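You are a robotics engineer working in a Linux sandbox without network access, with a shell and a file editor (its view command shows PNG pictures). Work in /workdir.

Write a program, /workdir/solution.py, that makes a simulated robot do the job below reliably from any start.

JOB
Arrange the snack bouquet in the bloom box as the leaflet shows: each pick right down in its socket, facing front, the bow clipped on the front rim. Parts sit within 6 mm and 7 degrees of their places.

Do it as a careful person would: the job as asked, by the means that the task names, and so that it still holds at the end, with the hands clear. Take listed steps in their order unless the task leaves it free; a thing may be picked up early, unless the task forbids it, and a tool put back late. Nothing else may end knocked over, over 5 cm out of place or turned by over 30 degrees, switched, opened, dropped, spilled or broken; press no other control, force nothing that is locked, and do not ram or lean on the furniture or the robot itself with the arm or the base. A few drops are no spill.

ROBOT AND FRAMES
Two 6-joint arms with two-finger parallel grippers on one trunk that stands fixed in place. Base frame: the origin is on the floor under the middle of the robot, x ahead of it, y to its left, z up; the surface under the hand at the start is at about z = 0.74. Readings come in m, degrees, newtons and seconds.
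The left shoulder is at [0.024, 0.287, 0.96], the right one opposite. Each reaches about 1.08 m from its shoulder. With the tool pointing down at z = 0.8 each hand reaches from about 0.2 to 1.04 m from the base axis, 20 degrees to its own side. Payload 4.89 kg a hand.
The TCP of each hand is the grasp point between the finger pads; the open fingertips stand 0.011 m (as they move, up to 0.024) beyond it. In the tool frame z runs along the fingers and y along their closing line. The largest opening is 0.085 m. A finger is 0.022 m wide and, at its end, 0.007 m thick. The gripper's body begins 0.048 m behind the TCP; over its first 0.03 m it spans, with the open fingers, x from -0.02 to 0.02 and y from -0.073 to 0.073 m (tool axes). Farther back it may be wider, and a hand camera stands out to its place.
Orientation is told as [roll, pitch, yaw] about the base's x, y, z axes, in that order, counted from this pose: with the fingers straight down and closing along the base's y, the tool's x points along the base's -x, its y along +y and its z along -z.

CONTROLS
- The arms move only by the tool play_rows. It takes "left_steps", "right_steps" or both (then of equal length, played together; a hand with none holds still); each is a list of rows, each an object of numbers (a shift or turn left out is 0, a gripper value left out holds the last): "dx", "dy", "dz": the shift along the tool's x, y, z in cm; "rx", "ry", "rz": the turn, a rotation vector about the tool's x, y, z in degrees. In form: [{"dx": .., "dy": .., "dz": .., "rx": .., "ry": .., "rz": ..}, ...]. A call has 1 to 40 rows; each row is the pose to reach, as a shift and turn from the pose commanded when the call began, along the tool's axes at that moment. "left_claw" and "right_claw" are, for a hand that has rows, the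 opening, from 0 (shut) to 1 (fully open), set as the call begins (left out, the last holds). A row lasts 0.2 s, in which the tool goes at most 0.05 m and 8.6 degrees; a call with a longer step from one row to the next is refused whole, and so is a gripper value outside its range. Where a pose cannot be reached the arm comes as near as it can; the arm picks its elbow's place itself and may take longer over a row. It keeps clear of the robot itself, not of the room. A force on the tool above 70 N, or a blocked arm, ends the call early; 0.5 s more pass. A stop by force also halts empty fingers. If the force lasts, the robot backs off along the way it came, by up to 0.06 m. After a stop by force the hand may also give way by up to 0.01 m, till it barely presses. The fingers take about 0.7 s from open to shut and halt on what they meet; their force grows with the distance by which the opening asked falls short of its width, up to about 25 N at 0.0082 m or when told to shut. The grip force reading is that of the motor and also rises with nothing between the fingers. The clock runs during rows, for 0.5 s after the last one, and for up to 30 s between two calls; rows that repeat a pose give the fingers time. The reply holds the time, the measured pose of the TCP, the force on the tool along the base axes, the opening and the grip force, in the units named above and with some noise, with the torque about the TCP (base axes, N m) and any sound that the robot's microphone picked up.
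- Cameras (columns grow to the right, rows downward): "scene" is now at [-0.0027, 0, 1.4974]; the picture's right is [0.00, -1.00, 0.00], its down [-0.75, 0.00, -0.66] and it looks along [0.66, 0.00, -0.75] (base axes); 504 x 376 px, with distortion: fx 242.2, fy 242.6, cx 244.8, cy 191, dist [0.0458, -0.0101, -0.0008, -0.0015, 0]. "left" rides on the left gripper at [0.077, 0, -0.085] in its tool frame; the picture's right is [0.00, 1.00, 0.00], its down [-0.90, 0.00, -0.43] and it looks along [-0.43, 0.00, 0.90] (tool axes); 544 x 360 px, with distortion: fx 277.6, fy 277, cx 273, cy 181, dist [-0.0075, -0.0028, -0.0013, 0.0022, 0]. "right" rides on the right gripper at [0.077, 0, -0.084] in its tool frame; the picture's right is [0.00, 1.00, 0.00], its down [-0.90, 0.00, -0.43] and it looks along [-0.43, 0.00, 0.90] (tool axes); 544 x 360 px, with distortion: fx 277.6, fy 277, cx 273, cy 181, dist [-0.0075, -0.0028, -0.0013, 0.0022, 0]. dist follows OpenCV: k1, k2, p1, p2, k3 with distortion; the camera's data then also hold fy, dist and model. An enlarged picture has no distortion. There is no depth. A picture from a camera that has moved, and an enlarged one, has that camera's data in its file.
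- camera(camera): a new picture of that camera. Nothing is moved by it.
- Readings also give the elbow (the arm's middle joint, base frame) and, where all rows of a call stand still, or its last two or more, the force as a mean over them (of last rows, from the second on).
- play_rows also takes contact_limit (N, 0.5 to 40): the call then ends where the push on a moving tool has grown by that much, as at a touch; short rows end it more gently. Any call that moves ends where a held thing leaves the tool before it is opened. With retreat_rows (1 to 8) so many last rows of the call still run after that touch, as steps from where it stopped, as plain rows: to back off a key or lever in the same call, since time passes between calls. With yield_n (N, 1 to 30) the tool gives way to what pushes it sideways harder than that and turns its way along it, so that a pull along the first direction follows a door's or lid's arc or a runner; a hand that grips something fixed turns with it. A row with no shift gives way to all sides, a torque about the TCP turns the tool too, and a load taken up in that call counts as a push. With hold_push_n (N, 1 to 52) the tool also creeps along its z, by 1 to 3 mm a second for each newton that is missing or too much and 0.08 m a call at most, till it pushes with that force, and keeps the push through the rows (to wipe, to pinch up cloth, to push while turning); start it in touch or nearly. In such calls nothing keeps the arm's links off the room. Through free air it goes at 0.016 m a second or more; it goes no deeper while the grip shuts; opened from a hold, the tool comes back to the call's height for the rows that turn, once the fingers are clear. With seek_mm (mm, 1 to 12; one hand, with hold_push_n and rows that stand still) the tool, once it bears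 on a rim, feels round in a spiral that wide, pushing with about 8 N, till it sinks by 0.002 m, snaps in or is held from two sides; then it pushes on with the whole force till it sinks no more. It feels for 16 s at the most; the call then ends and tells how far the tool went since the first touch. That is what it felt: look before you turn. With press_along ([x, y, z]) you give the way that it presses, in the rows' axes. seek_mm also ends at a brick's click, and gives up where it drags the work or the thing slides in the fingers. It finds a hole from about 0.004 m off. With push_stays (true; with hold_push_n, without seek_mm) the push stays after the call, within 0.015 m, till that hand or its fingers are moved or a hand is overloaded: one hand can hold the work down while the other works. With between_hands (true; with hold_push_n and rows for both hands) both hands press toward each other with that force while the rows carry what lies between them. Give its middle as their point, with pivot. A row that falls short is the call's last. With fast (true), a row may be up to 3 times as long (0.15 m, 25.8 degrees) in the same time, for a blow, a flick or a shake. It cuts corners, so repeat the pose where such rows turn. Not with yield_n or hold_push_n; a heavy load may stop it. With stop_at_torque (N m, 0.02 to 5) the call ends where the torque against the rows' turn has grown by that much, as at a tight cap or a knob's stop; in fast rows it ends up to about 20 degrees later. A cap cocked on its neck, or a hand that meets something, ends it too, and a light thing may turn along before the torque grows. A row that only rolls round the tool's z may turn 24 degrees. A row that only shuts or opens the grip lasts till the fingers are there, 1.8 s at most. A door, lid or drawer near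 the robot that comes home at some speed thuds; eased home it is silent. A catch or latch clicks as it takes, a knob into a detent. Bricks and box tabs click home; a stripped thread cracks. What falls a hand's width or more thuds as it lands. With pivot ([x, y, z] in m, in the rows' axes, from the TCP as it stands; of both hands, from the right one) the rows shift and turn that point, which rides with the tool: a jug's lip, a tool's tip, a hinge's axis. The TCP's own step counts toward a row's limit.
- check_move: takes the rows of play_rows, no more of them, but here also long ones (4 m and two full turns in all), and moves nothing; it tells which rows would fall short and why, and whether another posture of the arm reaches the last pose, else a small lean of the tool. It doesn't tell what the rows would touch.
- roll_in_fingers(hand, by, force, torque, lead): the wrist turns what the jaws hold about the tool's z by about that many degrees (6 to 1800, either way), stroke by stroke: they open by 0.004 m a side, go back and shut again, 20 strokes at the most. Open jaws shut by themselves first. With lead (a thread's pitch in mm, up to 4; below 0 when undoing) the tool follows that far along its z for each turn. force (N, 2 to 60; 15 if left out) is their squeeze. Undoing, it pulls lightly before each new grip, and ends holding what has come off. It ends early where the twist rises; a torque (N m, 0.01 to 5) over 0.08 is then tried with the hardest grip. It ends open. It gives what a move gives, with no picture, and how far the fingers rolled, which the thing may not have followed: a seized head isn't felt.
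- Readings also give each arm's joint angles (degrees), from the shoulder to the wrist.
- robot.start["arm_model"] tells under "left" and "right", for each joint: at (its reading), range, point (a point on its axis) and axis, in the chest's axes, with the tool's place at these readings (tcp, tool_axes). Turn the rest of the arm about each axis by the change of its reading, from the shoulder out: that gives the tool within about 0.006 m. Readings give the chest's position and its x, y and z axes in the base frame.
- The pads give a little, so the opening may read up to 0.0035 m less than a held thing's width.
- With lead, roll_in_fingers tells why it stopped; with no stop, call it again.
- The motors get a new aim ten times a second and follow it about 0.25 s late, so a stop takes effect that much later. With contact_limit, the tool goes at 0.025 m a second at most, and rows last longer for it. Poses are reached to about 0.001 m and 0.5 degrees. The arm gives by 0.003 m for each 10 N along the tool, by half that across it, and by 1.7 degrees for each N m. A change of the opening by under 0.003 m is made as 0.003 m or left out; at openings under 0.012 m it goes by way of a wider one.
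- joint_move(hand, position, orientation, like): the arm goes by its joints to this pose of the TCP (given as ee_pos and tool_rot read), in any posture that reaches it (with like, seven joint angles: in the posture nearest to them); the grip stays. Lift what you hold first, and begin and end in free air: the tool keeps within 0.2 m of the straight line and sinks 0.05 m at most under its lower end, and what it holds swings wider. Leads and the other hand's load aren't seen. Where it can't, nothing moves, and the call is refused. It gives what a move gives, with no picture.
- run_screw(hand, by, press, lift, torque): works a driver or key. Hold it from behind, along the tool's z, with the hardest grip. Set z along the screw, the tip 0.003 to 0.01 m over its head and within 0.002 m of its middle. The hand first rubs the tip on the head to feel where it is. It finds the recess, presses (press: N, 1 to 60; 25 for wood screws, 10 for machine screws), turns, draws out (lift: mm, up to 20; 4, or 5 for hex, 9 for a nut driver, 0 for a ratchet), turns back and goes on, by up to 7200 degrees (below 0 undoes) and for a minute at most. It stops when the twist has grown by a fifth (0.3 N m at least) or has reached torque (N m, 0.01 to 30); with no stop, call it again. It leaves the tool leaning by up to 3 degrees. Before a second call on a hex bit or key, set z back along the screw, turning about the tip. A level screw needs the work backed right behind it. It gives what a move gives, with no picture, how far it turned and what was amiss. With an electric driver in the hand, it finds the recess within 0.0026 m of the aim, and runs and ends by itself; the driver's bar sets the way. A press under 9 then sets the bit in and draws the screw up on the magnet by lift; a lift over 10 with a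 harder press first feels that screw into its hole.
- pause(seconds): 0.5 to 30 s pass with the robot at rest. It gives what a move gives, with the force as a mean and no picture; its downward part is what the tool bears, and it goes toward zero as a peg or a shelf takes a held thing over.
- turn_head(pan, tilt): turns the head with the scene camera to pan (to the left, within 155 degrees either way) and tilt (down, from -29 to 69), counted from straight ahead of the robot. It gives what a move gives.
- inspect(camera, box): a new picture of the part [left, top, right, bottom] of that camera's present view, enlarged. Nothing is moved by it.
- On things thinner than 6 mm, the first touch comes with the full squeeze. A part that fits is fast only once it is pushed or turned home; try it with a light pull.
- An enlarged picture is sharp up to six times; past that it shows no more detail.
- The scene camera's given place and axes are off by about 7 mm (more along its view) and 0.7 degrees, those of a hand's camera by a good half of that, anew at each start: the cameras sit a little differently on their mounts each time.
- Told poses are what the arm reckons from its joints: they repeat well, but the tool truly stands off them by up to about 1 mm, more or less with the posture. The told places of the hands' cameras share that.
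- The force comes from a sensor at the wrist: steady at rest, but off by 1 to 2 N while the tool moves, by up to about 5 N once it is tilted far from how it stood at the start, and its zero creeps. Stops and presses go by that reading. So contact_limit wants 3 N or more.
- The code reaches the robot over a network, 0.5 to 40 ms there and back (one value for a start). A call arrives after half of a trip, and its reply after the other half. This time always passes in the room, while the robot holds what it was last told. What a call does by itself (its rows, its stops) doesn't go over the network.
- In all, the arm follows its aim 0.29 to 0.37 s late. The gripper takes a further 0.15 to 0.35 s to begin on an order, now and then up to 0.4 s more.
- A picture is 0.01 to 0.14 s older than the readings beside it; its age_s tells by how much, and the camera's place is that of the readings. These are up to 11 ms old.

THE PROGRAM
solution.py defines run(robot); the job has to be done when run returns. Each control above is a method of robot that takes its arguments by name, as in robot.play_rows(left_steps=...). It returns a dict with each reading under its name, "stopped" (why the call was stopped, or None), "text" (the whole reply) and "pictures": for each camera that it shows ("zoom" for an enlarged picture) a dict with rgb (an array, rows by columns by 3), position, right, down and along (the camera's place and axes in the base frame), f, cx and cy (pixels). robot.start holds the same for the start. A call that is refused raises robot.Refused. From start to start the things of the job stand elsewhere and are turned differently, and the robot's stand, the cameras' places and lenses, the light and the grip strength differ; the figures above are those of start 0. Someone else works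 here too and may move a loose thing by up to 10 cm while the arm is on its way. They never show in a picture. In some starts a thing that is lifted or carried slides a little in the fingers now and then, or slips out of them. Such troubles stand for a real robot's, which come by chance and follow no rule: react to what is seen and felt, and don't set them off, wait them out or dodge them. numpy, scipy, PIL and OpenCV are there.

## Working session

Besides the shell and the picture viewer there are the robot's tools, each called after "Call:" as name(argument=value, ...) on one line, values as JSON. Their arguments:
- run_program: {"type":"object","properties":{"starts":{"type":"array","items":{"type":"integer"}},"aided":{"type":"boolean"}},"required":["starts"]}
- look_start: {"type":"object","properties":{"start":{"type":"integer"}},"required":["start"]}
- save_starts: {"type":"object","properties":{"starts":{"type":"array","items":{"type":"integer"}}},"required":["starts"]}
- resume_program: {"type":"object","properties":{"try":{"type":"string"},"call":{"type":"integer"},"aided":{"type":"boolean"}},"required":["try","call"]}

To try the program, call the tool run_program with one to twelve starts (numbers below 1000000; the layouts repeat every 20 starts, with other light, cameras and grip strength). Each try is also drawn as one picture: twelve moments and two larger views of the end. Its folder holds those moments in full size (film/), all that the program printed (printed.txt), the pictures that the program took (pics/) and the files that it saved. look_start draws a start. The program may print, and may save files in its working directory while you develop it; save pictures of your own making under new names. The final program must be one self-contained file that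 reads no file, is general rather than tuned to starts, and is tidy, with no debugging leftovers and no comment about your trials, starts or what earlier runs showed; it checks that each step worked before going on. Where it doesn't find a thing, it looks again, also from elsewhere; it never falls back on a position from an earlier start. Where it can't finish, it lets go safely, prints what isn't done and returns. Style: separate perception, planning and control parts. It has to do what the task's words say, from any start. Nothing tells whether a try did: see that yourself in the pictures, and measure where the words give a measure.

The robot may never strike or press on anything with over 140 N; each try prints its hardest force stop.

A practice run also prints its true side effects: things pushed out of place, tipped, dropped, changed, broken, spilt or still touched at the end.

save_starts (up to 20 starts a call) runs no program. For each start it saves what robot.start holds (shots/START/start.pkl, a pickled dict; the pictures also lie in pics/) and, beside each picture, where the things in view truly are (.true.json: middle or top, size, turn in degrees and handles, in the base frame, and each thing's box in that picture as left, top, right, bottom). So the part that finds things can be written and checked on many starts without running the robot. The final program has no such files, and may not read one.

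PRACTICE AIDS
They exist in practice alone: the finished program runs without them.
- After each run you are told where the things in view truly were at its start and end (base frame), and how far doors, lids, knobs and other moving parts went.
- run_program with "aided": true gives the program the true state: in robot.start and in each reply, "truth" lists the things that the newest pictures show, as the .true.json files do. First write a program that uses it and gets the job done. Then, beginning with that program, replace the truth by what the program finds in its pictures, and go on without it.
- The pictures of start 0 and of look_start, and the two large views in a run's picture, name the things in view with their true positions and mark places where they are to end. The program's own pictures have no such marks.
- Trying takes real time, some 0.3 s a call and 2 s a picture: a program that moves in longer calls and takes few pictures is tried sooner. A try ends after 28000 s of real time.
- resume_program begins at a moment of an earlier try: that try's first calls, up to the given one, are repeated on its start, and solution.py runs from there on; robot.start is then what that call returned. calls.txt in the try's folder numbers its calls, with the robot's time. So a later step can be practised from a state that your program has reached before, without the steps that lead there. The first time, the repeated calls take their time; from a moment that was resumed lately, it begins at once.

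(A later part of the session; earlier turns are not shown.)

```bash
cd /workdir && sed -n 331,760p src/50_control*
```

```text
        found, score = self.search_for(stand, [view], 0.15)
        if score > 0.03:
            stand.local = found
        hand = self.nearest_hand(place)
        self.locate(stand, self.look_round(hand, stand.solids().corners(), 0.06, Solids(), 3, (15, 30), (0.42, 0.5)), 0.1)

    def watch(self, hand, stand):
        """Set the pose of the box or a rack from where the hand is; False if too little of it is in sight."""
        known = self.world.things(stand, *self.hands) + self.arms() + self.world.cargo(hand).at(hand.pose).grown(0.003)
        return self.locate(stand, [hand.view(stand.solids().corners(), 0.01, known)], 0)

    def hover(self, hand, tool, stand):
        """Go high over a tool pose, and see from there that the box or the rack is in its place."""
        self.make_way_for(hand)
        self.move(hand, above(self.world, hand, tool, stand))
        if not self.watch(hand, stand):
            self.find_again(stand)
            self.make_way_for(hand)

    def hunt(self, kind):
        """Look for a missing part, where it was last and then all over the table; True if it is found."""
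        world = self.world
        last = [np.array([*tip[:2], TABLE]) for model, tip in world.missing if model is kind]
        if not last:
            return False
        others = sorted(on_table((0.36, 0.56, 0.76), (-0.4, -0.2, 0, 0.2, 0.4)), key=lambda p: np.linalg.norm(p - last[-1]))
        for place in last[::-1] + [world.box.pose[:3, 3] + 0.04 * UP] + others:
            with contextlib.suppress(Trouble):
                views = self.look_round(self.nearest_hand(place), place + ring(70, 70, 5), 0.1, Solids(), 3,
                                        (25, 12, 45), (0.34, 0.42), world.things(*self.hands))
                found = self.spot(views, kind, place, 0.17)
                found = None if found is None else self.study(kind, found)
                if found is not None:
                    self.regain(kind, found)
                    return True
        print(f"the {kind.name} is nowhere to be seen")
        return False

    def recover(self, kind, tip):
        """Find a part that has got away; a pick may have fallen into a socket, and stand there."""
        world = self.world
        near = [Thing(kind, seat, stand) for stand, seat in world.open_sockets()
                if kind is not BOW and np.linalg.norm((stand.pose @ seat)[:2, 3] - tip[:2]) < 0.05]
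        if near:
            points, screen = np.vstack([signs_of(part) for part in near]), world.things(*self.hands)
            views = self.look_round(self.nearest_hand(tip), points, 0.025, Solids(), 3, (35, 50), (0.3, 0.36), screen)
            found = find_standing(views, kind, np.array([part.pose for part in near]), screen)
            if found is not None:
                self.regain(kind, found).pass_to(min(near, key=lambda part: apart(part.pose, found)[0]).carrier)
                return
        self.hunt(kind)

    def study(self, kind, guess, *without):
        """The pose of a loose part from close by, once two looks agree on it; None if it is not there."""
        screen = self.world.things(*without, *self.hands)
        for _ in range(3):
            points = apply(guess, np.vstack([kind.foot, kind.head]))
            views = self.look_round(self.nearest_hand(points.mean(0)), points, 0.03, Solids(), 3,
                                    (38, 50, 26, 14), (0.24, 0.3, 0.36), screen)
            before, guess = guess, self.spot(views, kind, points.mean(0), 0.08, *without)
            if guess is None:
                break
            if kind is not BOW:
                solids = kind.solids + screen.grown(-0.001).at(inv(guess)).blank()
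                found = fit(views, solids, guess, spread_of(0.003, (4, 4, 3)), 0.003, step=MM)
                guess = found.pose if found.share > 0.4 else guess
            distance, angle = apart(before, guess)
            if distance < 0.02 and angle < 60:
                return guess
        return None

    def gauge(self, hand, part):
        """Measure how the part sits in the fingers, with the cameras of both hands."""
        helper, kind = self.world.other(hand), part.model
        points, views = apply(part.pose, np.vstack([kind.foot, kind.head])), []
        for tool in gauge_views(self.world, hand, kind, hand.pose, part.pose)[1]:
            self.move(helper, tool)
            views.append(helper.view(points, 0.02, self.arms(), MM))
        if len(views) < 2:
            raise NoWay(f"no room to look at the {kind.name} in the hand")
        found = find_held(views + [hand.view(points, 0.02, self.arms())], part, hand.pose, hand.gap)
        if found is None:
            raise NoWay(f"the {kind.name} is not to be seen in the hand")
        part.local = inv(hand.pose) @ found

    def audit(self):
        """Look from several sides at what has newly been put in the box, and go after what does not stand there."""
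        world, box = self.world, self.world.box
        parts = [part for part in world.load(box) if part.home and not part.checked]
        if not parts:
            return
        points = np.vstack([apply(box.pose, ring(95, 56, 69))] + [signs_of(part) for part in parts])
        views = self.look_round(self.nearest_hand(box.pose[:3, 3]), points, 0.03, world.things(box, *self.hands), 4,
                                (35, 50), (0.34, 0.42), world.things(*parts, *self.hands))
        self.locate(box, views, 0)
        for part in parts:
            part.checked = presence(views, part, world.things(part, *self.hands)) > 0.5
        self.go_after([part for part in parts if not part.checked])

    def go_after(self, parts, moved=None):
        """Find parts that have got away, and the box or the rack that has been moved."""
        for part in parts:
            self.lose(part)
        tips = [part.pose[:3, 3] for part in parts]
        if moved:
            self.find_again(moved)
        for part, tip in zip(parts, tips):
            self.recover(part.model, tip)

    # ---- handling ----

    def grasp(self, hand, part, grip, width, pinched=False):
        """From a little way off, close the fingers on a part; at its very end they may touch what it lies on."""
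        goal = part.pose @ grip
        part.misses += 1
        if hand.feel(goal, 2 * MM):
            if apart(hand.pose, goal)[0] > 0.008:
                raise Trouble(f"the fingers met something on their way to the {part.model.name}")
            hand.line(hand.pose @ shift(z=fingertip(hand.gap) - fingertip(width)))
        hand.fingers(0)
        if not max(width - 0.008, EMPTY) < hand.gap < width + 0.009:
            raise Trouble(f"the fingers did not close on the {part.model.name}")
        part.pass_to(hand)
        part.misses, part.pinched = 0, pinched

    def take(self, hand, part, grip):
        """Take a part by its head, and draw it out of where it stands or leans."""
        stand, kind, axis = part.carrier, part.model, way_out(part.model, part.pose)
        self.make_way_for(hand)
        if stand:
            self.open_to(hand, FULL_GAP)
            self.hover(hand, backed_off(part.pose @ grip, axis, LIFT), stand)
            if kind is BOW:
                part.local = inv(stand.pose) @ find_on_post(hand.view(signs_of(part), 0.06, self.arms()), part.pose)
        self.open_to(hand, kind.opening)
        self.move(hand, backed_off(part.pose @ grip, axis, LIFT))
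        try:
            self.grasp(hand, part, grip, kind.thickness)
        except Trouble:
            gone = hand.gap < EMPTY
            self.withdraw(hand, kind.opening, axis)
            if stand:
                self.hover(hand, hand.pose, stand)
                if gone:
                    self.lose(part)
            raise
        hand.feel(pose(axis * LIFT) @ hand.pose, 4 * MM, 12)

    def pick_up(self, part, seat):
        """Lift a loose part: by its head if the fingers get round that well, or else with a pinch, for which it may
        first have to be drawn into the open."""
        world, kind = self.world, part.model
        for _ in range(3):
            found = self.study(kind, part.pose, part)
            if found is None:
                self.lose(part)
                raise Trouble(f"the {kind.name} is not where it lay")
            part.local = found
            cost, hand, grip = plan_fetch(world, part, seat)
            rescue = None if cost + 3 * part.misses < 8 else plan_rescue(world, part, seat)
            if rescue:
                return self.pinch(part, *rescue)
            drag = None if min(cost, abs(cost - DETOUR)) + 3 * part.misses < 14 else plan_drag(world, part)
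            if drag:
                self.drag(part, *drag)
            elif np.isfinite(cost):
                return self.take(hand, part, grip)
            else:
                break
        raise NoWay(f"no way to pick up the {kind.name} where it lies")

    def drag(self, part, hand, tool, step):
        self.make_way_for(hand)
        self.open_to(hand, 0)
        self.move(hand, pose(UP * 0.03) @ tool)
        part.misses += 1
        if hand.feel(pose(UP * -0.015) @ tool, MM):
            hand.bear_down(6, step)
        hand.feel(pose(UP * 0.03) @ hand.pose, 4 * MM, 20)

    def pinch(self, part, hand, grip, width, opening):
        world, tool = self.world, part.pose @ grip
        self.make_way_for(hand)
        self.open_to(hand, opening)
        self.move(hand, tool @ shift(z=-LIFT))
        view = hand.view(signs_of(part), 0.04, self.arms())
        if presence([view], part, world.things(part, *self.hands)) < 0.25 and not part.misses:
            part.misses += 1
            raise Trouble(f"the {part.model.name} is not where it lay")
        try:
            self.grasp(hand, part, grip, width, pinched=True)
        except Trouble:
            self.withdraw(hand, opening, -tool[:3, 2])
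            raise
        hand.feel(hand.pose @ shift(z=-LIFT), 3 * MM, 12)

    def hand_over(self, giver, part, seat):
        """Give a pinched part to the other hand, which takes it by its head."""
        world, kind, taker = self.world, part.model, self.world.other(giver)
        grips, costs = box_grips(world, taker, part, seat)
        _, place = plan_meeting(world, giver, kind, inv(part.local), grips, costs)
        if place is None or part.misses > 1:
            raise NoWay(f"no way to pass the {kind.name} from hand to hand")
        self.move(giver, place @ inv(part.local))
        if kind is not BOW:
            self.gauge(giver, part)
        cost, grip = plan_taking(world, giver, kind, giver.pose, part.pose, grips, costs, room=MM)
        if np.isinf(cost):
            raise NoWay(f"the {kind.name} has slid too far in the fingers")
        self.open_to(taker, kind.opening)
        self.move(taker, backed_off(part.pose @ grip, part.pose[:3, 2], LIFT))
        try:
            self.grasp(taker, part, grip, kind.thickness)
        except Trouble:
            self.withdraw(taker, kind.opening, part.pose[:3, 2])
            raise
        self.withdraw(giver, giver.gap + 0.02, -giver.pose[:3, 2])
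        self.rest(giver)

    def push_in(self, hand, part, tool):
        """Push a pick from just over its socket right down; False if it stops short, or finds nothing that drags on it."""
        axis, halfway = part.pose[:3, 2], part.model.way_in[2][2, 3]

        def left():
            return (hand.pose - tool(0))[:3, 3] @ axis

        free = hand.force() @ axis
        if hand.feel(tool(halfway), MM, 10) and left() > halfway + 0.005:
            return False
        if hand.force() @ axis - free < 1.5:
            hand.feel(tool(halfway / 2), MM, 10)
            push = hand.force() @ axis - free
            hand.line(tool(left() + 0.005))
            pull = free - hand.force() @ axis
            if push + pull < 1.5 or pull < 0.2 * push:
                return False
        for force in (9, 16, 28):
            before = left()
            hand.feel(tool(-0.009), MM, force)
            if left() < 0.0015 or before - MM < left() < 0.004:
                break
        return left() < 0.008

    def clip_on(self, hand, part, tool):
        """Push the bow down on the rim as far as the grip holds; False if its clip does not take the rim."""
        free = hand.force()
        hand.feel(tool(part.model.way_in[2][2, 3]), MM, FIRM)
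        return hand.is_caught(free)

    def press_home(self, bow, seat):
        """Press the bow right down on the rim with the shut fingertips, no harder than it takes."""
        box = self.world.box
        hand, press = plan_press(self.world, bow, seat)

        def tool(offset):
            return box.pose @ pose(offset) @ press

        self.open_to(hand, 0)
        self.hover(hand, tool(BEFORE_PRESS), box)
        self.move(hand, tool(BEFORE_PRESS))
        hand.feel(tool(BEFORE_PRESS * UP), 2 * MM, 6)
        for force in (15, 28, 40, 50):
            touched = hand.feel(tool(-0.022 * UP), MM, force if force <= 40 else TOUCH)
            if force > 40:
                hand.bear_down(force)
            left = (hand.pose - box.pose @ press)[2, 3]
            if left < 0.0025:
                break
        hand.feel(pose(UP * 0.008) @ hand.pose, 2 * MM, 40)
        hand.feel(tool(BEFORE_PRESS), 3 * MM, 20)
        if not touched or left < -0.006:
            self.go_after([bow])
        if not -0.006 <= left < 0.004:
            raise Trouble("the bow did not go home")
        bow.local, bow.home = seat, True

    def set_in(self, hand, part, seat):
        """Take the held part to its seat and let it go there."""
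        world, kind, box = self.world, part.model, self.world.box
        clear, over, _ = (shift(*NUDGES[part.misses % len(NUDGES)]) @ T for T in kind.way_in)

        def tool(offset):
            return box.pose @ seat @ offset @ inv(part.local)

        def lowered(height):
            return tool(shift(*over[:2, 3], height))

        self.move(hand, plan_station(world, hand, part, tool(clear)))
        self.gauge(hand, part)
        if kind is BOW and abs(part.local[1, 2]) > np.sin(np.radians(MOST_SKEW)):
            raise NoWay("the bow sits too much askew in the fingers to be pushed on")
        if np.isinf(world.mover(hand, hand.gap).strain(np.array([[tool(over), lowered(0)]]), -0.0035)):
            raise NoWay(f"no room to put the {kind.name} in as it is held")
        gauged = hand.gap
        self.hover(hand, tool(clear), box)
        self.move(hand, tool(clear))
        self.watch(hand, box)
        if abs(hand.gap - gauged) > MM:
            raise Trouble(f"the {kind.name} has slid in the fingers")
        blocked = all(hand.feel(tool(over), 2 * MM, force) for force in (TOUCH, 6)) and apart(hand.pose, tool(over))[0] > 0.003
        if not blocked:
            hand.settle(tool(over))
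        if blocked or not (self.clip_on if kind is BOW else self.push_in)(hand, part, lowered):
            part.misses += 1
            if not blocked:
                hand.feel(tool(over), 2 * MM, 30)
            hand.feel(tool(clear), 2 * MM, 10)
            raise Trouble(f"the {kind.name} did not go into its seat")
        part.carrier, part.home = box, kind is not BOW
        part.local = seat if part.home else seat @ shift(z=0.012)
        self.withdraw(hand, kind.opening, part.pose[:3, 2])

    def withdraw(self, hand, opening, up):
        """Open the fingers and draw them back."""
        hand.fingers(opening)
        hand.feel(backed_off(hand.pose, up, LIFT), 4 * MM, 6)

    def park(self, hand):
        """Take a hand out of the way; one that holds a part stays over the table."""
        if self.world.load(hand):
            place = self.world.bare[0] + (0, 0.1 * hand.arm.sign, hand.pose[2, 3] - TABLE)
            self.move(hand, above(self.world, hand, pose(place, hand.pose[:3, :3]), self.world.racks[1]))
        else:
            self.rest(hand)

    def lay_down(self, hand, part):
        """Lower a held part onto bare table and let it go."""
        self.make_way_for(hand)
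        tool = plan_laying(self.world, hand, part)
        self.move(hand, pose(UP * LIFT) @ tool)
        hand.feel(tool, 2 * MM)
        self.lose(part)
        self.withdraw(hand, hand.gap + 0.016, UP)

    # ---- the job ----

    def held(self):
        return [part for hand in self.hands for part in self.world.load(hand)]

    def attempt(self, action, *arguments):
        """The trouble that an action meets, or None. After one, it is made sure of what is held and where things stand."""
        try:
            action(*arguments)
        except Trouble as trouble:
            print(f"Trouble: {trouble}.")
            with contextlib.suppress(Trouble):
                self.go_after([part for part in self.held() if part.carrier.is_empty()], getattr(trouble, "stand", None))
            return trouble
        return None

    def persist(self, action, *arguments):
        """Whether an action goes through within a few attempts."""
        return any(self.attempt(action, *arguments) is None for _ in range(3))

    def fetch(self, kind, seat, choice):
        """Get a part of the kind into a hand: first one that stands astray in the box, then from a rack, then a loose one."""
        world = self.world
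        plans = [(*plan_fetch(world, part, seat), part) for part in world.waiting(kind) if part.carrier]
        plans = sorted((plan for plan in plans if np.isfinite(plan[0])), key=lambda p: (p[3].carrier is not world.box, p[0]))
        plans = plans[:1] + [(0, None, None, part) for part in world.waiting(kind) if not part.carrier]
        if not plans:
            raise NoWay(f"no grip takes the {kind.name} to its place")
        _, hand, grip, part = plans[choice % len(plans)]
        if hand:
            self.take(hand, part, grip)
        else:
            self.pick_up(part, seat)

    def fill(self, kind, seat, choice):
        """Fill one seat, going on from where things stand."""
        for part in self.held():
            if part.model is not kind:
                self.lay_down(part.carrier, part)
        if not (self.held() or kind is BOW and self.world.waiting(BOW)[0].carrier is self.world.box):
            self.fetch(kind, seat, choice)
        for part in self.held():
            if part.pinched:
                self.hand_over(part.carrier, part, seat)
            self.set_in(part.carrier, part, seat)
        if kind is BOW:
            self.press_home(*self.world.waiting(BOW), seat)

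    def empty_seats(self, step):
        return [(kind, seat) for kind, seat in step if not any(part.home and part.local is seat for part in self.world.parts)]

    def let_go(self):
        for _ in range(3):
            for part in self.held():
                self.attempt(self.lay_down, part.carrier, part)

    def work_on(self, step, searching):
        """Fill a step's empty seats; picks that are not at hand are searched for, or else left for later."""
        for kind, seat in self.empty_seats(step):
            stuck = 0
            for choice in range(TRIES):
                if not self.empty_seats([(kind, seat)]) or not (self.world.waiting(kind) or searching and self.hunt(kind)):
                    break
                stuck = stuck + 1 if isinstance(self.attempt(self.fill, kind, seat, choice), NoWay) else 0
                if stuck > 1 and not self.held():
                    break
                if stuck > 1:
                    self.let_go()
                    stuck = 0
            self.let_go()

    def complete(self, step):
        self.work_on(step, searching=False)
        for _ in range(2):
            self.work_on(step, searching=True)
            self.persist(self.audit)
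            if not self.empty_seats(step):
                break

    def arrange(self):
        """Do the steps in their order; then try once more what could not be done in its turn."""
        if self.persist(self.survey):
            for step in LEAFLET + LEAFLET:
                if self.empty_seats(step):
                    self.complete(step)

    def finish(self):
        """Leave the hands empty and clear, and tell what is not done."""
        self.let_go()
        for hand in self.hands:
            self.attempt(self.rest, hand)
        for number, step in enumerate(LEAFLET, 1):
            for kind, _ in self.empty_seats(step):
                print(f"Not done: in step {number}, one {kind.name} is not in its place.")
```

```bash
cd /workdir && cat src/40_planning.py
```

```text
# ======================================================================================
# Planning
# ======================================================================================

UP = np.array([0, 0, 1.0])
TABLETOP = block((0, 1500), 1500, (640, 740))
TRUNK = block((-250, 130), 330, (700, 1100)) + block((-120, 70), 110, (1100, 1600))
LIFT = 0.048  # how far off a grasp begins
BEFORE_PRESS = np.array([0, -0.018, 0.022])  # how far off the press on the bow begins, in the box's frame
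MOST_SKEW = 11  # of the bow in the fingers
DETOUR = 50  # the cost of having to lay a part down on its way and grip it anew
LEVERS = np.radians([0.8, 0.8, 0.7, 0.5, 0.5, 0.15])  # about how far a degree of each joint moves things


class Trouble(Exception):
    """A step could not be done as planned."""


class NoWay(Trouble):
    """No plan was found, and trying again from the same state will not find one."""


class World:
    """All that is known of the table."""

    def __init__(self, hands):
        self.hands, self.box, self.racks, self.parts = hands, None, [], []
        self.clutter = block((450, 1500), 1500, (740, 1010))
        self.bare = []      # places on the table
        self.missing = []   # (kind, where it was last)

    def other(self, hand):
        return self.hands[hand is self.hands[0]]

    def load(self, carrier):
        return [part for part in self.parts if part.carrier is carrier]

    def waiting(self, kind):
        return [part for part in self.parts if part.model is kind and not part.home]

    def open_sockets(self):
        """The empty sockets of the box and the racks, as (stand, pose on it)."""
        sockets = [(self.box, seat) for seat in SOCKETS]
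        sockets += [(rack, seat) for rack, (_, seats) in zip(self.racks, RACKS) for kind, seat in seats if kind is not BOW]
        return [(stand, seat) for stand, seat in sockets if all(apart(seat, part.local)[0] > 0.017 for part in self.load(stand))]

    def cargo(self, carrier):
        """Solids of a carrier's load, in its own frame."""
        return join(part.model.solids.at(part.local) for part in self.load(carrier))

    def things(self, *without):
        """Solids of the things and arms, but for those named and what these carry."""
        things = [thing for thing in [self.box] + self.racks + self.parts if thing and thing.carrier not in without]
        return join(each.solids() for each in things + self.hands if each not in without)

    def stray(self, hand, q):
        """How far each posture takes a hand's load from the middle of the work toward the table's edges."""
        far = np.zeros(len(q))
        for part in self.load(hand):
            places = [*self.bare, *(stand.pose[:3, 3] for stand in [self.box] + self.racks)]
            hull = cv2.convexHull(np.float32(places)[:, :2].copy())
            heads = apply(hand.arm.tool(q) @ part.local, part.model.head).mean(1)
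            far += [max(-cv2.pointPolygonTest(hull, head[:2], True), 0) for head in heads]
        return far

    def mover(self, hand, gap, *without, load=Solids(), other=None):
        """A hand's arm among the things on the table and the solids of the other arm, which is at rest if none are given."""
        other = self.other(hand).solids(self.other(hand).home) if other is None else other
        fixed = self.things(*self.hands, *without) + other + self.clutter + TABLETOP + TRUNK
        return Mover(hand.arm, gripper(gap) + load, fixed)

    def carrier(self, hand):
        """The mover for a hand with what it holds, once the other arm is at rest."""
        return self.mover(hand, hand.gap, load=self.cargo(hand))

    def as_it_is(self, hand):
        """The mover for a hand with what it holds, with the other arm where it is now."""
        other = self.other(hand)
        return self.mover(hand, hand.gap, load=self.cargo(hand), other=other.solids() + self.cargo(other).at(other.pose))


def travel(a, b):
    """About how far an arm moves between postures."""
    return np.linalg.norm((a - b) * LEVERS, axis=-1)


class Mover:
    """An arm with its tool among solids that stand still."""

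    def __init__(self, arm, tool, fixed):
        self.arm, self.fixed = arm, fixed
        self.body = arm.links[1:] + tool
        self.frame = np.minimum(np.arange(1, len(self.body) + 1), 4)

    def room(self, q, limit):
        poses = self.arm.frames(q)[:, self.frame] @ self.body.poses
        return np.concatenate([gaps(part, self.body.halves, self.fixed, limit)
                               for part in np.array_split(poses, 1 + len(poses) // 40)])

    def strain(self, tools, least, ample=0.02):
        """How awkward each series of tool poses is; inf if out of reach, or with less room than the least."""
        q = self.arm.joints(tools)
        fine = self.arm.allows(q).all(1)
        cost = np.full(len(tools), np.inf)
        if fine.any():
            q, tools = q[fine], tools[fine]
            room = self.room(q.reshape(-1, 6), ample).reshape(q.shape[:2]).min(1)
            awkward = 2 * (1 + tools[..., 2, 2]) + ramp(q[..., 2], 40, 14) ** 2 + ramp(np.abs(q[..., 5]), 150, 170) / 2
            cramped = 3 * (1 - room / ample) ** 2 + 5 * ramp(room, 0.0015, 0.0005) + 15 * ramp(room, 0.0005, -0.004)
            cost[fine] = np.where(room < np.broadcast_to(least, len(fine))[fine], np.inf, cramped + awkward.max(1))
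        return cost

    def stopovers(self, start, goal, count):
        """Postures to try between two tool poses: next to either of them, and anywhere between."""
        tools = []
        for T in (start, goal):
            ways = np.vstack([np.zeros(3), T[:3, 0], -T[:3, 0], T[:3, 1], -T[:3, 1], (-1, 0, 0)]) * (1, 1, 0)
            tools += [pose(way * far + UP * high) @ T for way in ways for far in (0.05, 0.12) for high in (0.02, 0.1, 0.2)]
            tools += [T @ shift(z=-back) for back in (0.04, 0.1)] + [pose(UP * 0.28) @ T]
        q = self.arm.joints(np.array([start, goal]))
        blends = self.arm.tool(q[0] + RANDOM.uniform(-0.1, 1.1, (count, 6)) * (q[1] - q[0]))
        blends[:, :3, 3] += RANDOM.uniform((-0.2, -0.15, -0.03), (0.04, 0.15, 0.28), (count, 3))
        q = self.arm.joints(np.concatenate([tools, blends]))
        return q[self.arm.allows(q)]

    def route(self, start, goal, slope, count, trail, toll):
        """Postures from one tool pose to another. The room asked for grows with the distance from both."""
        ends = np.array([start, goal])
        nodes = self.arm.joints(ends)
        if not np.isfinite(nodes).all():
            return None
        spare = self.room(nodes, 0.03)
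        if spare[1] < -0.004:
            return None

        def clear(q):
            far = np.linalg.norm(self.arm.tool(q)[:, None, :3, 3] - ends[:, :3, 3], axis=2)
            return self.room(q, 0.03) > np.minimum(spare + slope * far, 0.012 + 0.12 * slope).min(1) - 0.002

        def passable(a, b):
            count = int(travel(a, b) / 0.008) + 2
            return all(clear(np.linspace(a, b, n)).all() for n in (8, count))

        if passable(*nodes):
            return nodes
        more = np.unique(np.vstack([self.stopovers(start, goal, count), *trail]), axis=0)
        nodes = np.vstack([nodes, more[clear(more)]])
        cost, proven = travel(nodes[:, None], nodes) ** 1.2 + 0.06 + toll(nodes), set()
        for _ in range(4 * count):
            length, before = dijkstra(cost, indices=1, return_predecessors=True)
            if np.isinf(length[0]):
                break
            path = [0]
            while path[-1] != 1:
                path.append(before[path[-1]])
            for a, b in zip(path, path[1:]):
                if (a, b) not in proven and not passable(nodes[a], nodes[b]):
                    cost[a, b] = cost[b, a] = np.inf
                    break
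                proven.add((a, b))
            else:
                return nodes[path]
        return None


def plan_route(world, hand, tool, efforts):
    """Postures that take the hand to a pose with as much room as can be had, or None."""
    mover = world.as_it_is(hand)
    routes = (mover.route(hand.pose, tool, slope, count, hand.trail[-12:], lambda q: 4 * world.stray(hand, q))
              for slope, count in efforts)
    return next((route for route in routes if route is not None), None)


def way_out(kind, place):
    """The direction in which a part is taken up from a place."""
    return UP if kind is BOW else place[:3, 2]


def backed_off(tools, up, distance):
    """Tool poses drawn back from a part: as nearly along up as the pads can slide."""
    closing = tools[..., :3, 1]
    away = tools.copy()
    away[..., :3, 3] += distance * unit(up - (closing @ up)[..., None] * closing)
    return away


def sights(target, headings, tilts, distances):
    """Tool poses whose camera has the target in the part of its picture that the fingers leave free."""
    aim = np.radians(17)
    aims = CAMERA[:3, 3] + np.outer(distances, (-np.sin(aim), 0, np.cos(aim)))
    turns = turn("z", headings)[:, None] @ turn("y", np.degrees(aim) - np.array(tilts)) @ DOWN
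    return (pose(target) @ turns[:, :, None] @ placed(-aims)).reshape(-1, 4, 4)


def outlooks(mover, points, screen, tilts, distances):
    """Tool poses from which the camera sees the points past the screen, the camera's places, and what each costs."""
    tools = sights(points.mean(0), np.arange(0, 360, 15), tilts, distances)
    cost = mover.strain(tools[:, None], 0.02, 0.04) / 2
    eyes = (tools @ CAMERA)[:, :3, 3]
    for k in np.flatnonzero(np.isfinite(cost)):
        hidden = screen.hide(eyes[k], points).mean()
        cost[k] += 6 * hidden if hidden < 0.8 else np.inf
    fine = np.isfinite(cost)
    return tools[fine], eyes[fine], cost[fine]


def viewpoints(mover, points, screen, count, tilts, distances):
    """Tool poses for seeing the points from different sides, as near the first tilt as can be."""
    tools, eyes, cost = outlooks(mover, points, screen, tilts, distances)
    cost += np.abs(np.degrees(np.arccos(unit(eyes - points.mean(0))[:, 2])) - tilts[0]) / 25
    bearings, chosen = unit((eyes - points.mean(0))[:, :2]), []
    while len(chosen) < count and np.isfinite(cost).any():
        k = cost.argmin()
        chosen.append(tools[k])
        alike = bearings @ bearings[k]
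        cost += np.where(alike > 0.9, np.inf, 1.5 * alike)
    return sorted(chosen, key=lambda T: mover.arm.joints(T)[5])


def above(world, hand, tool, stand):
    """The tool pose raised until the hand and its load are over a stand and its load, and the camera sees the stand.

    The bow goes on in front of the picks, and need not be lifted over them.
    """
    body, load = gripper(hand.gap) + world.cargo(hand), world.cargo(stand).at(stand.pose)
    under = stand.solids() if any(part.model is BOW for part in world.load(hand)) else stand.solids() + load
    rise = max(under.corners()[:, 2].max() + 0.02 - body.at(tool).corners()[:, 2].min(), 0)
    steps = spots(np.arange(-120, 121, 40), np.arange(-120, 121, 40), np.linspace(0, rise / MM, 6))
    tools, points = placed(steps, tool[None]), apply(stand.pose, stand.model.pattern[0][2])
    cost = (world.carrier(hand).strain(tools[:, None], 0.005) + 20 * (rise - steps[:, 2]) + 8 * np.linalg.norm(steps[:, :2], axis=1)
            + 20 * world.stray(hand, np.nan_to_num(hand.arm.joints(tools))))
    best = np.inf, tool
    for k in np.argsort(cost):
        if cost[k] < best[0]:
            camera = tools[k] @ CAMERA
            local = apply(inv(camera), points)
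            seen = (np.abs(local[:, :2]) < local[:, 2:] * (0.9, 0.6)).all(1) & ~(body.at(tools[k]) + load).hide(camera[:3, 3], points)
            best = min(best, (cost[k] + 8 * ramp(seen.mean(), 0.4, 0), tools[k]), key=lambda option: option[0])
    return best[1]


def top_grips(kind):
    """Tool poses in a part's frame that take it from above, and how little each is liked."""
    if kind is BOW:  # across its loops, with the fingers in front of the box's wall; a skew grip won't push it on
        options = [(turn("y", roll) @ turn("x", lean) @ shift(y=-0.011) @ turn("z", 90),
                    ((lean - 25) / 30) ** 2 + abs(roll) / 4 + 9 * (abs(roll) > MOST_SKEW))
                   for lean in range(0, 57, 7) for roll in range(-18, 19, 6)]
    else:
        options = [(turn("y", lean) @ shift(z=-0.0125), (lean / 36) ** 2) for lean in range(-42, 43, 7)]
    grips = [pose(kind.hold) @ T @ turn("z", side) @ DOWN @ shift(z=-fingertip(kind.thickness))
             for T, _ in options for side in (0, 180)]
    return np.array(grips), np.repeat([cost for _, cost in options], 2)


def strain_at(world, hand, part, place, grips):
    """The strain of taking the part up from a place, or of setting it there, with each grip."""
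    mover = world.mover(hand, part.model.opening, part, load=jaws(part.model.opening))
    tools = np.stack([backed_off(place @ grips, way_out(part.model, place), d) for d in np.linspace(0, LIFT, 5)], 1)
    return mover.strain(tools, -0.003, 0.012)


def box_grips(world, hand, part, seat):
    """The grips from above, and the cost of setting the part in its seat with each."""
    grips, dislike = top_grips(part.model)
    return grips, dislike + strain_at(world, hand, part, world.box.pose @ seat, grips)


def plan_fetch(world, part, seat):
    """The cost, the hand and the grip from above that take a part from where it is to its seat in the box."""
    grips, _ = top_grips(part.model)
    setting = np.array([box_grips(world, hand, part, seat)[1] for hand in world.hands])
    costs = (np.minimum(setting, setting.min() + DETOUR) + part.misses * RANDOM.random(len(grips))
             + [strain_at(world, hand, part, part.pose, grips) + 2 * np.linalg.norm((hand.arm.base - part.pose)[:2, 3])
                for hand in world.hands])
    side, k = np.unravel_index(costs.argmin(), costs.shape)
    return costs.min(), world.hands[side], grips[k]


def gauge_views(world, hand, kind, tool, place):
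    """The cost of two poses from which the other hand's camera sees a part that the hand holds at a place, and the poses.

    They look across its foot, about at right angles to each other: aslant at a pick, along the slot of the bow.
    """
    helper, holder, points = world.other(hand), hand.solids(tool), apply(place, kind.foot)
    mover = world.mover(helper, helper.gap, other=holder + kind.solids.at(place))
    stands = world.things(*world.hands)
    tools, eyes, cost = outlooks(mover, points, holder + stands + kind.solids.only("").at(place), (45, 60), (0.23, 0.27))
    if not len(tools):
        return np.inf, []
    rays, q = unit(apply(inv(place), eyes) - kind.foot.mean(0)), helper.arm.joints(tools)
    bearings = unit(rays[:, :2])
    cost += [stands.hide(eye, 2.5 * points - 1.5 * eye).mean() for eye in eyes]
    cost += 6 * ramp(np.abs(rays[:, 2]), 0.6, 0.95) + 0.2 * travel(q, helper.arm.joints(helper.home))
    first, both = (30 * bearings[:, 1] ** 2, cost) if kind is BOW else (0, cost + 4 * ramp(np.abs(rays[:, 1]), 0.5, 0.15))
    pairs = (first + both)[:, None] + both + 8 * (bearings @ bearings.T) ** 4 + 0.5 * travel(q[:, None], q)
    return pairs.min(), tools[list(np.unravel_index(pairs.argmin(), pairs.shape))]


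def plan_station(world, hand, part, goal):
    """A tool pose over bare table, on the way to the goal, where the other hand can look at the held part."""
    points = np.concatenate([world.bare + UP * height for height in (0.06, 0.1, 0.17)])
    places = placed(points, turn("z", np.arange(0, 360, 30)))
    tools = places @ inv(part.local)
    detour = sum(travel(hand.arm.joints(tools), hand.arm.joints(T)) for T in (hand.pose, goal))
    rank = np.repeat(np.tile(np.arange(len(world.bare)), 3), 12)
    cost = (world.carrier(hand).strain(tools[:, None], 0.025, 0.05) + np.nan_to_num(detour)
            + 0.05 * rank + 8 * places[:, 2, 3])
    totals = {k: cost[k] + gauge_views(world, hand, part.model, tools[k], places[k])[0]
              for k in np.argsort(cost)[:120:4] if np.isfinite(cost[k])}
    if not np.isfinite(min(totals.values(), default=np.inf)):
        raise NoWay(f"no room to look at the {part.model.name} in the hand")
    return tools[min(totals, key=totals.get)]


def plan_laying(world, hand, part):
    """The tool pose that puts a held part on bare table, as low as the hand can get it."""
    body = (gripper(hand.gap + 0.016) + world.cargo(hand)).corners()
    turns = turn("z", np.arange(0, 360, 30))[:, None] @ turn("x", np.arange(-90, 91, 15)) @ pose(-part.model.hold)
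    tools = placed(world.bare[:6], turns.reshape(-1, 4, 4)) @ inv(part.local)
    tools[:, 2, 3] += TABLE - apply(tools, body)[..., 2].min(1)
    heights = apply(tools @ part.local, part.model.head)[..., 2].mean(1) - TABLE
    cost = (world.carrier(hand).strain((pose(UP * LIFT) @ tools)[:, None], 0.025, 0.04) + 40 * heights
            + np.where(hand.arm.allows(hand.arm.joints(tools)), 0, np.inf) + 0.1 * np.repeat(np.arange(6), len(tools) // 6))
    if np.isinf(cost.min()):
        raise NoWay(f"no room to lay the {part.model.name} down")
    return tools[cost.argmin()]


def straddles_rim(place):
    """Whether the bow, at a place in the box's frame, has only to be pressed down."""
    distance, angle = apart(place @ shift(z=-0.008), RIM)
    across, along = np.abs(place - RIM)[(1, 0), 3]
    return distance < 0.012 and angle < 13 and across < 0.0055 and along < 0.005


def plan_press(world, bow, seat):
    """The hand, and its pose in the box's frame, whose shut fingertips bear on the top of the bow once that is home."""
    box, options = world.box, list(itertools.product(range(14, 64, 7), (0, -12, 12), (0, 90, 180, 270)))
    presses = np.array([seat @ shift(0, -0.005, 0.0007) @ turn("y", roll) @ turn("x", lean)
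                        @ shift(y=0.011 if spin % 180 else 0.007) @ turn("z", spin) @ DOWN @ shift(z=-fingertip(0))
                        for lean, roll, spin in options])
    series = box.pose @ placed(np.outer((0, 0.5, 1), BEFORE_PRESS * UP)) @ presses[:, None]
    picks = join(part.solids() for part in world.load(box) if part is not bow)
    costs = np.array([world.mover(hand, 0, box).strain(series, 0.002)
                      + Mover(hand.arm, gripper(0), picks).strain(series, -0.011, 0.008)
                      + world.mover(hand, 0).strain(box.pose @ pose(BEFORE_PRESS) @ presses[:, None], 0.001, 0.01)
                      + 0.5 * np.nan_to_num(travel(hand.arm.joints(series[:, 0]), hand.arm.joints(hand.pose)))
                      + [abs(roll) / 12 for _, roll, _ in options] for hand in world.hands])
    if np.isinf(costs.min()):
        raise NoWay("no room to press the bow down")
    side, k = np.unravel_index(costs.argmin(), costs.shape)
    return world.hands[side], presses[k]


def plan_pinch(world, hand, part):
    """Ways to pinch a loose part from above by its stick, head or clip: (cost, grip, width, opening), the best first."""
    kind, along = part.model, part.pose[:3, 2]
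    across = unit(np.cross(UP, along))
    level = pose(part.pose[:3, 3], np.column_stack([along, across, np.cross(along, across)]))
    others = world.things(*world.hands, part) + world.clutter + TRUNK + world.other(hand).solids(world.other(hand).home)
    others, head = others[others.colours != "wood"], part.solids().only("").grown(-0.002)
    ground = (TABLETOP + join(rack.solids().only("wood") for rack in world.racks)).at(shift(z=-0.0045))  # is felt for
    if kind is BOW:
        holds = [(0.018, 0.0, (-0.008, -0.012), (0.004, 0.002), others + head, 0.0)]
    else:
        holds = [(0.008, 0.0, np.arange(0.014, kind.bare - 0.0105, 0.006), np.arange(0.002, 0.0105, 0.002), others + head, 1.0)]
    if kind in (COCONUT, WAFER) and abs(part.pose[2, 0]) < 0.5:
        holds.append((2 * kind.solids.halves[-1, 0], -0.007, kind.bare + np.array([0.02, 0.034]), (0.007, 0.004, 0.002), others, 0.0))
    if kind is not BOW and abs(part.pose[2, 0]) > 0.6:  # on edge, its head can be taken by the faces
        holds.append((kind.thickness, kind.hold[1], np.linspace(kind.bare + 0.015, kind.hold[2], 3),
                      np.array([0.016, 0.01]) - kind.head[:, 0].max(), others, 2.0))
    ways = []
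    for (width, y, heights, depths, fixed, base), spare in itertools.product(holds, (0.014, 0.007)):
        z, depth, lean, tilt, side = np.array(list(itertools.product(
            heights, depths, range(-45, 46, 15), (0, -12, 12, -24, 24), (0, 180)))).T
        tools = (pose(part.pose[:3, 1] * y) @ level @ twist(np.outer(z, np.eye(6)[0]) - np.outer(depth, np.eye(6)[2]))
                 @ turn("x", tilt) @ turn("y", lean) @ turn("z", side) @ DOWN @ shift(z=-fingertip(width)))
        cost = base + np.abs(lean) / 30 + np.abs(tilt) / 8 + 250 * (max(depths) - depth) + 10 * np.abs(z - 0.03) + 0.008 / spare
        cost += part.misses * RANDOM.random(len(cost))
        for gap in (width, width + spare):
            cost[np.isinf(Mover(hand.arm, gripper(gap), ground).strain(tools[:, None], 0.0003 + 0.003 * (tilt != 0)))] = np.inf
        tools, cost = tools[np.isfinite(cost)], cost[np.isfinite(cost)]
        series = tools[:, None] @ placed(np.outer((0, -0.01, -0.025, -LIFT), UP))
        cost += Mover(hand.arm, gripper(width + spare) + jaws(width), fixed).strain(series, 0.0005, 0.008)
        ways += [(c, inv(part.pose) @ tool, width, width + spare) for c, tool in zip(cost, tools) if np.isfinite(c)]
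    return sorted(ways, key=lambda way: way[0])


def plan_taking(world, giver, kind, tool, place, grips, costs, room=0.005):
    """The cost and the grip with which the other hand takes a part that the giver holds at a place."""
    taking = world.mover(world.other(giver), kind.opening, other=giver.solids(tool, 0.03))
    tools = np.stack([backed_off(place @ grips, place[:3, 2], d) for d in (0, LIFT / 2, LIFT)], 1)
    total = costs + taking.strain(tools, room, 0.02)
    return total.min(), grips[total.argmin()]


def plan_meeting(world, giver, kind, pinch, grips, costs):
    """Where the giver offers a pinched part to the other hand: the cost and the pick's pose."""
    taker, best = world.other(giver), (np.inf, None)
    turns = turn("z", np.arange(0, 360, 30))[:, None] @ turn("x", np.array([-60, -45, -30, 30, 45, 60])) @ pose(-kind.hold)
    places = placed(np.concatenate([world.bare[:4] + UP * height for height in (0.17, 0.25)]), turns.reshape(-1, 4, 4))
    giving = world.mover(giver, 0.01, load=kind.solids.at(inv(pinch)))
    offer = giving.strain((places @ pinch)[:, None], 0.025, 0.05) + 5 * (places[:, 2, 3] - TABLE)
    lean = 2 * (1 - places[:, 2, 2]) - 1.5 * places[:, 1, 2] * taker.arm.sign
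    for k in np.argsort(offer + lean)[:16]:
        if np.isfinite(offer[k]):
            cost = offer[k] + plan_taking(world, giver, kind, places[k] @ pinch, places[k], grips, costs)[0]
            if cost < best[0] and kind is not BOW:
                cost += gauge_views(world, giver, kind, places[k] @ pinch, places[k])[0] / 2
            if cost < best[0]:
                best = cost, places[k]
    return best


def plan_rescue(world, part, seat):
    """For a lying part: the hand that pinches it for the other one, its grip, the width gripped and the opening; or None."""
    plans = []
    for giver in world.hands:
        grips, costs = box_grips(world, world.other(giver), part, seat)
        for cost, pinch, *gaps_used in plan_pinch(world, giver, part)[:6]:
            meeting = plan_meeting(world, giver, part.model, pinch, grips, costs)[0]
            plans.append((cost + min(meeting, DETOUR), giver, pinch, *gaps_used))
            if np.isfinite(meeting):
                break
    return min(plans, key=lambda plan: plan[0])[1:] if plans else None


def plan_drag(world, part):
    """The hand, the pose where its shut fingertips touch a lying part, and the shift that draws it into the open; or None."""
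    others, body = world.things(*world.hands, part) + world.clutter, part.solids().at(shift(z=0.005))
    head, foot = apply(part.pose, part.model.head).mean(0), apply(part.pose, part.model.foot)
    top = head + UP * (0.05 - 0.05 * min(part.solids().grown(0.002).hits(head + 0.05 * UP, head[None]).min(), 1))
    leans = np.array([turn("y", a) @ turn("x", b) for a, b in ((0, 0), (25, 0), (-25, 0), (0, 25), (0, -25))])
    tools = (pose(top) @ turn("z", np.arange(0, 360, 30))[:, None] @ leans @ DOWN @ shift(z=-fingertip(0))).reshape(-1, 4, 4)
    steps, plans = [], []
    for step in apply(turn("z", np.arange(0, 360, 15)), spots((20, 45, 80), 0, 0)).reshape(-1, 3):
        room = gaps(placed(np.outer(np.linspace(0, 1, 10), step))[:, None] @ body.poses, body.halves, others, 0.01)
        if room.min() > min(room[0], 0) - 0.002:
            openness = sum(min(others.distance(foot + step + UP * height).min() / height, 1) for height in (0.02, 0.07))
            steps.append((6 * np.linalg.norm(head + step - world.bare[0]) - openness + 0.2 * part.misses * RANDOM.random(), step))
    for (cost, step), hand in itertools.product(sorted(steps, key=lambda each: each[0])[:12], world.hands):
        way = placed(np.vstack([UP * 0.03, UP * 0.004 + np.outer(np.linspace(0, 1, 6), step)]))
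        strain = world.mover(hand, 0, part).strain(way @ tools[:, None], 0.002, 0.01)
        plans.append((4 * cost + strain.min(), hand, tools[strain.argmin()], step))
    plans = [plan for plan in plans if np.isfinite(plan[0])]
    return min(plans, key=lambda plan: plan[0])[1:] if plans else None
```

```bash
cd /workdir && cat dev/l.sh dev/tr.sh build.sh; ls dev; ls; ls -d runs/029* 2>/dev/null | head -20
```

```text
#!/bin/bash
# l.sh RUN from to
sed -n "$2,$3p" /workdir/runs/$1/log.txt | grep -v 'make_way\|route [0-9]\|EXC in\| fill \|pick_up \| study \|recover \| gauge [lr]' | awk '/ fit v/{f=$0;next} {if(f&&!/find_held/)print f;f="";print}' | sed 's/  */ /g; s/ c[0-9]* / /' | cut -c1-${4:-120}
#!/bin/bash
for d in /workdir/runs/$1*; do echo "== $(basename $d)"; grep -n 'Trouble:\|DROP\|nowhere\|Error' $d/log.txt | grep -v 'injected\|EXC' | sed 's/Trouble: //; s/  */ /g' | cut -c1-${2:-90} | awk -F: '{k=$2; if(k==p){n++} else {if(n)printf " x%d",n+1; printf "\n%s",$0; n=0}; p=k} END{if(n)printf " x%d",n+1; print ""}' | grep .; done
#!/bin/bash
# build.sh [dev main file]: without argument the final program
cd /workdir
if [ -z "$1" ]; then cat src/*.py > solution.py; else cat src/*.py dev/hooks.py dev/$1.py > solution.py; fi
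python3 dev/names.py; python3 -c "import ast;ast.parse(open('solution.py').read())"; wc -l solution.py
_res.py
ba.npy
ba.py
base.py
chroma.py
cls.py
collect.py
ed.py
exp_bow.py
exp_probe.py
fitbox.py
gauges.pk
gauges.py
geo.py
geofit.py
go_fill.py
hooks.py
inject.py
kin.py
l.sh
lib.py
main_bow.py
main_loose.py
main_over.py
main_stress.py
main_survey.py
main_try.py
mkres.py
names.py
rectp.py
sl.sh
src_run020
src_run025
src_run026
src_run028
src_run029
static.py
t_bow.py
t_bowres.py
t_carry.py
t_clip.py
t_direct.py
t_drops.py
t_feas.py
t_held.py
t_loose.py
t_moved.py
t_plan.py
t_pres.py
t_press.py
t_scene.py
t_study.py
tr.sh
v.py
v_held.py
build.sh
dev
m0.png
m1.png
pics
runs
shots
solution.py
src
start0
tab.py
v.png
v2.png
runs/029_start72
runs/029_start73
runs/029_start74
runs/029_start75
runs/029_start76
runs/029_start77
runs/029_start78
runs/029_start79
```

```bash
cd /workdir && dev/l.sh 029_start79 470 650 150
```

```text
 1636 closed left 11.6 34.7 [2.1, 5.5, -0.5]
 1646 set_in left coconut
 1654 STOP stopped in row 11 (left hand): the held thing left the tool; the commanded pose is now the measured one
 1654 SOUND thud, thud, thud
Trouble: stopped in row 11 (left hand): the held thing left the tool; the commanded pose is now the measured one.
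 1655 closed left 0.0 28.1 [0.1, -0.2, -0.3]
 1655 lose coconut
 1655 hunt coconut
 1673 find_loose v157-159 coconut -> (<[256. 27. 744.] -55> 0.429) 
 1692 find_loose v160-162 coconut -> (<[254. 27. 743.] -56> 0.546) 
 1692 fit v160-162 -> Fit([253.85 26.96 742.3 ] -55.8 sh 0.97 n 126) 
 1711 find_loose v163-165 coconut -> (<[255. 28. 745.] -56> 0.515) 
 1711 fit v163-165 -> Fit([254. 27.27 742.32] -55.7 sh 0.93 n 126) 
 1711 plan_rescue coconut -> (right <[ -0. -23. 77.] 132> 0.038 0.052) 
 1711 pinch coconut right
 1727 presence v166-166 coconut -> 0.995 
 1735 closed right 37.5 34.6 [-0.1, 0.1, 0.7]
 1739 hand_over right coconut
 1760 find_held v167-169 coconut -> <[405. -49. 843.] -0> 
 1760 gauge moved [-0.45 -5.93 0.25] [-3.59 0.22 0.24] gap 37.5
 1775 touch, left [-0.15 -0.51 29.56] F [2.1, 3.4, -0.2] gap 0.0284
Trouble: the fingers met something on their way to the coconut.
 1781 closed right 37.5 34.4 [0.8, 2.4, -0.1]
 1781 lay_down right coconut
 1792 touch, left [ 3.05 0.71 48.07] F [-0.1, 0.1, -0.1] gap 0.0381
 1792 lose coconut
 1794 SOUND thud
 1798 hunt coconut
 1820 find_loose v170-172 coconut -> (<[235. 50. 742.] -81> 0.477) 
 1839 find_loose v173-175 coconut -> (<[232. 51. 743.] -83> 0.566) 
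 1839 fit v173-175 -> Fit([231.5 48.95 741.89] -81.4 sh 0.97 n 118) 
 1858 find_loose v176-178 coconut -> (<[231. 49. 740.] -81> 0.561) 
 1858 fit v176-178 -> Fit([231.6 49.15 741.81] -81.3 sh 0.97 n 117) 
 1858 plan_rescue coconut -> (right <[ 0. -23. 77.] 105> 0.038 0.052) 
 1858 pinch coconut right
 1875 presence v179-179 coconut -> 0.995 
 1883 closed right 37.5 34.2 [-0.1, 0.5, -0.2]
 1887 hand_over right coconut
 1911 find_held v180-182 coconut -> <[405. -46. 837.] 1> 
 1911 gauge moved [0.11 0.22 0.42] [0.58 0.11 1.97] gap 37.5
 1930 closed left 11.1 34.6 [2.1, 3.4, 0.3]
 1940 set_in left coconut
 1961 find_held v183-185 coconut -> <[369. 104. 800.] -153> 
 1961 gauge moved [-0.17 0.34 -0.39] [-0.78 -0.15 -3.16] gap 10.8
Trouble: no room to put the coconut in as it is held.
 1963 closed left 10.8 34.7 [-1.1, -0.9, -1.3]
 1963 set_in left coconut
 1972 find_held v186-188 coconut -> 
Trouble: the coconut is not to be seen in the hand.
 1974 closed left 11.1 34.7 [-1.4, 0.1, -0.6]
 1974 lay_down left coconut
 1990 STOP stopped in row 15 (left hand): the force on the tool passed its limit at 152 N (the readings are from after the stop); the commanded pose i
Trouble: stopped in row 15 (left hand): the force on the tool passed its limit at 152 N (the readings are from after the stop); the commanded pose is 
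 1991 closed left 11.1 34.6 [-4.3, -2.0, -1.5]
 1991 lay_down left coconut
 1994 STOP stopped in row 6 (left hand): the force on the tool passed its limit at 88 N (the readings are from after the stop); the commanded pose is 
Trouble: stopped in row 6 (left hand): the force on the tool passed its limit at 88 N (the readings are from after the stop); the commanded pose is no
 1995 closed left 11.1 35.2 [-2.8, -2.1, 0.4]
 1995 lay_down left coconut
 1997 STOP stopped in row 5 (left hand): the force on the tool passed its limit at 90 N (the readings are from after the stop); the commanded pose is 
Trouble: stopped in row 5 (left hand): the force on the tool passed its limit at 90 N (the readings are from after the stop); the commanded pose is no
 1998 closed left 11.1 34.3 [-1.9, -2.4, 0.9]
 1998 set_in left coconut
 2014 find_held v189-191 coconut -> <[403. 37. 798.] -121> 
 2014 gauge moved [ 0.42 -0.85 -2.16] [ 0.01 -1.51 -1.55] gap 10.8
Trouble: no room to put the coconut in as it is held.
 2016 closed left 10.8 34.6 [-0.9, -0.6, -1.2]
 2016 set_in left coconut
Trouble: the right hand did not get where it was sent.
 2023 closed left 10.8 35.2 [-0.5, -0.8, -1.1]
 2023 set_in left coconut
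Trouble: the right hand did not get where it was sent.
 2028 closed left 10.8 34.9 [-0.6, -0.5, -1.1]
 2028 set_in left coconut
Trouble: the right hand did not get where it was sent.
 2034 closed left 10.8 34.8 [-1.0, -0.8, -0.6]
 2034 set_in left coconut
 2037 STOP stopped in row 3 (right hand): the force on the tool passed its limit at 76 N (the readings are from after the stop); the commanded pose is
Trouble: stopped in row 3 (right hand): the force on the tool passed its limit at 76 N (the readings are from after the stop); the commanded pose is n
 2040 closed left 10.8 34.3 [-0.9, -0.8, -1.0]
 2040 set_in left coconut
Trouble: the right hand did not get where it was sent.
 2048 closed left 10.8 35.1 [-0.4, -0.4, -0.6]
 2048 lay_down left coconut
```

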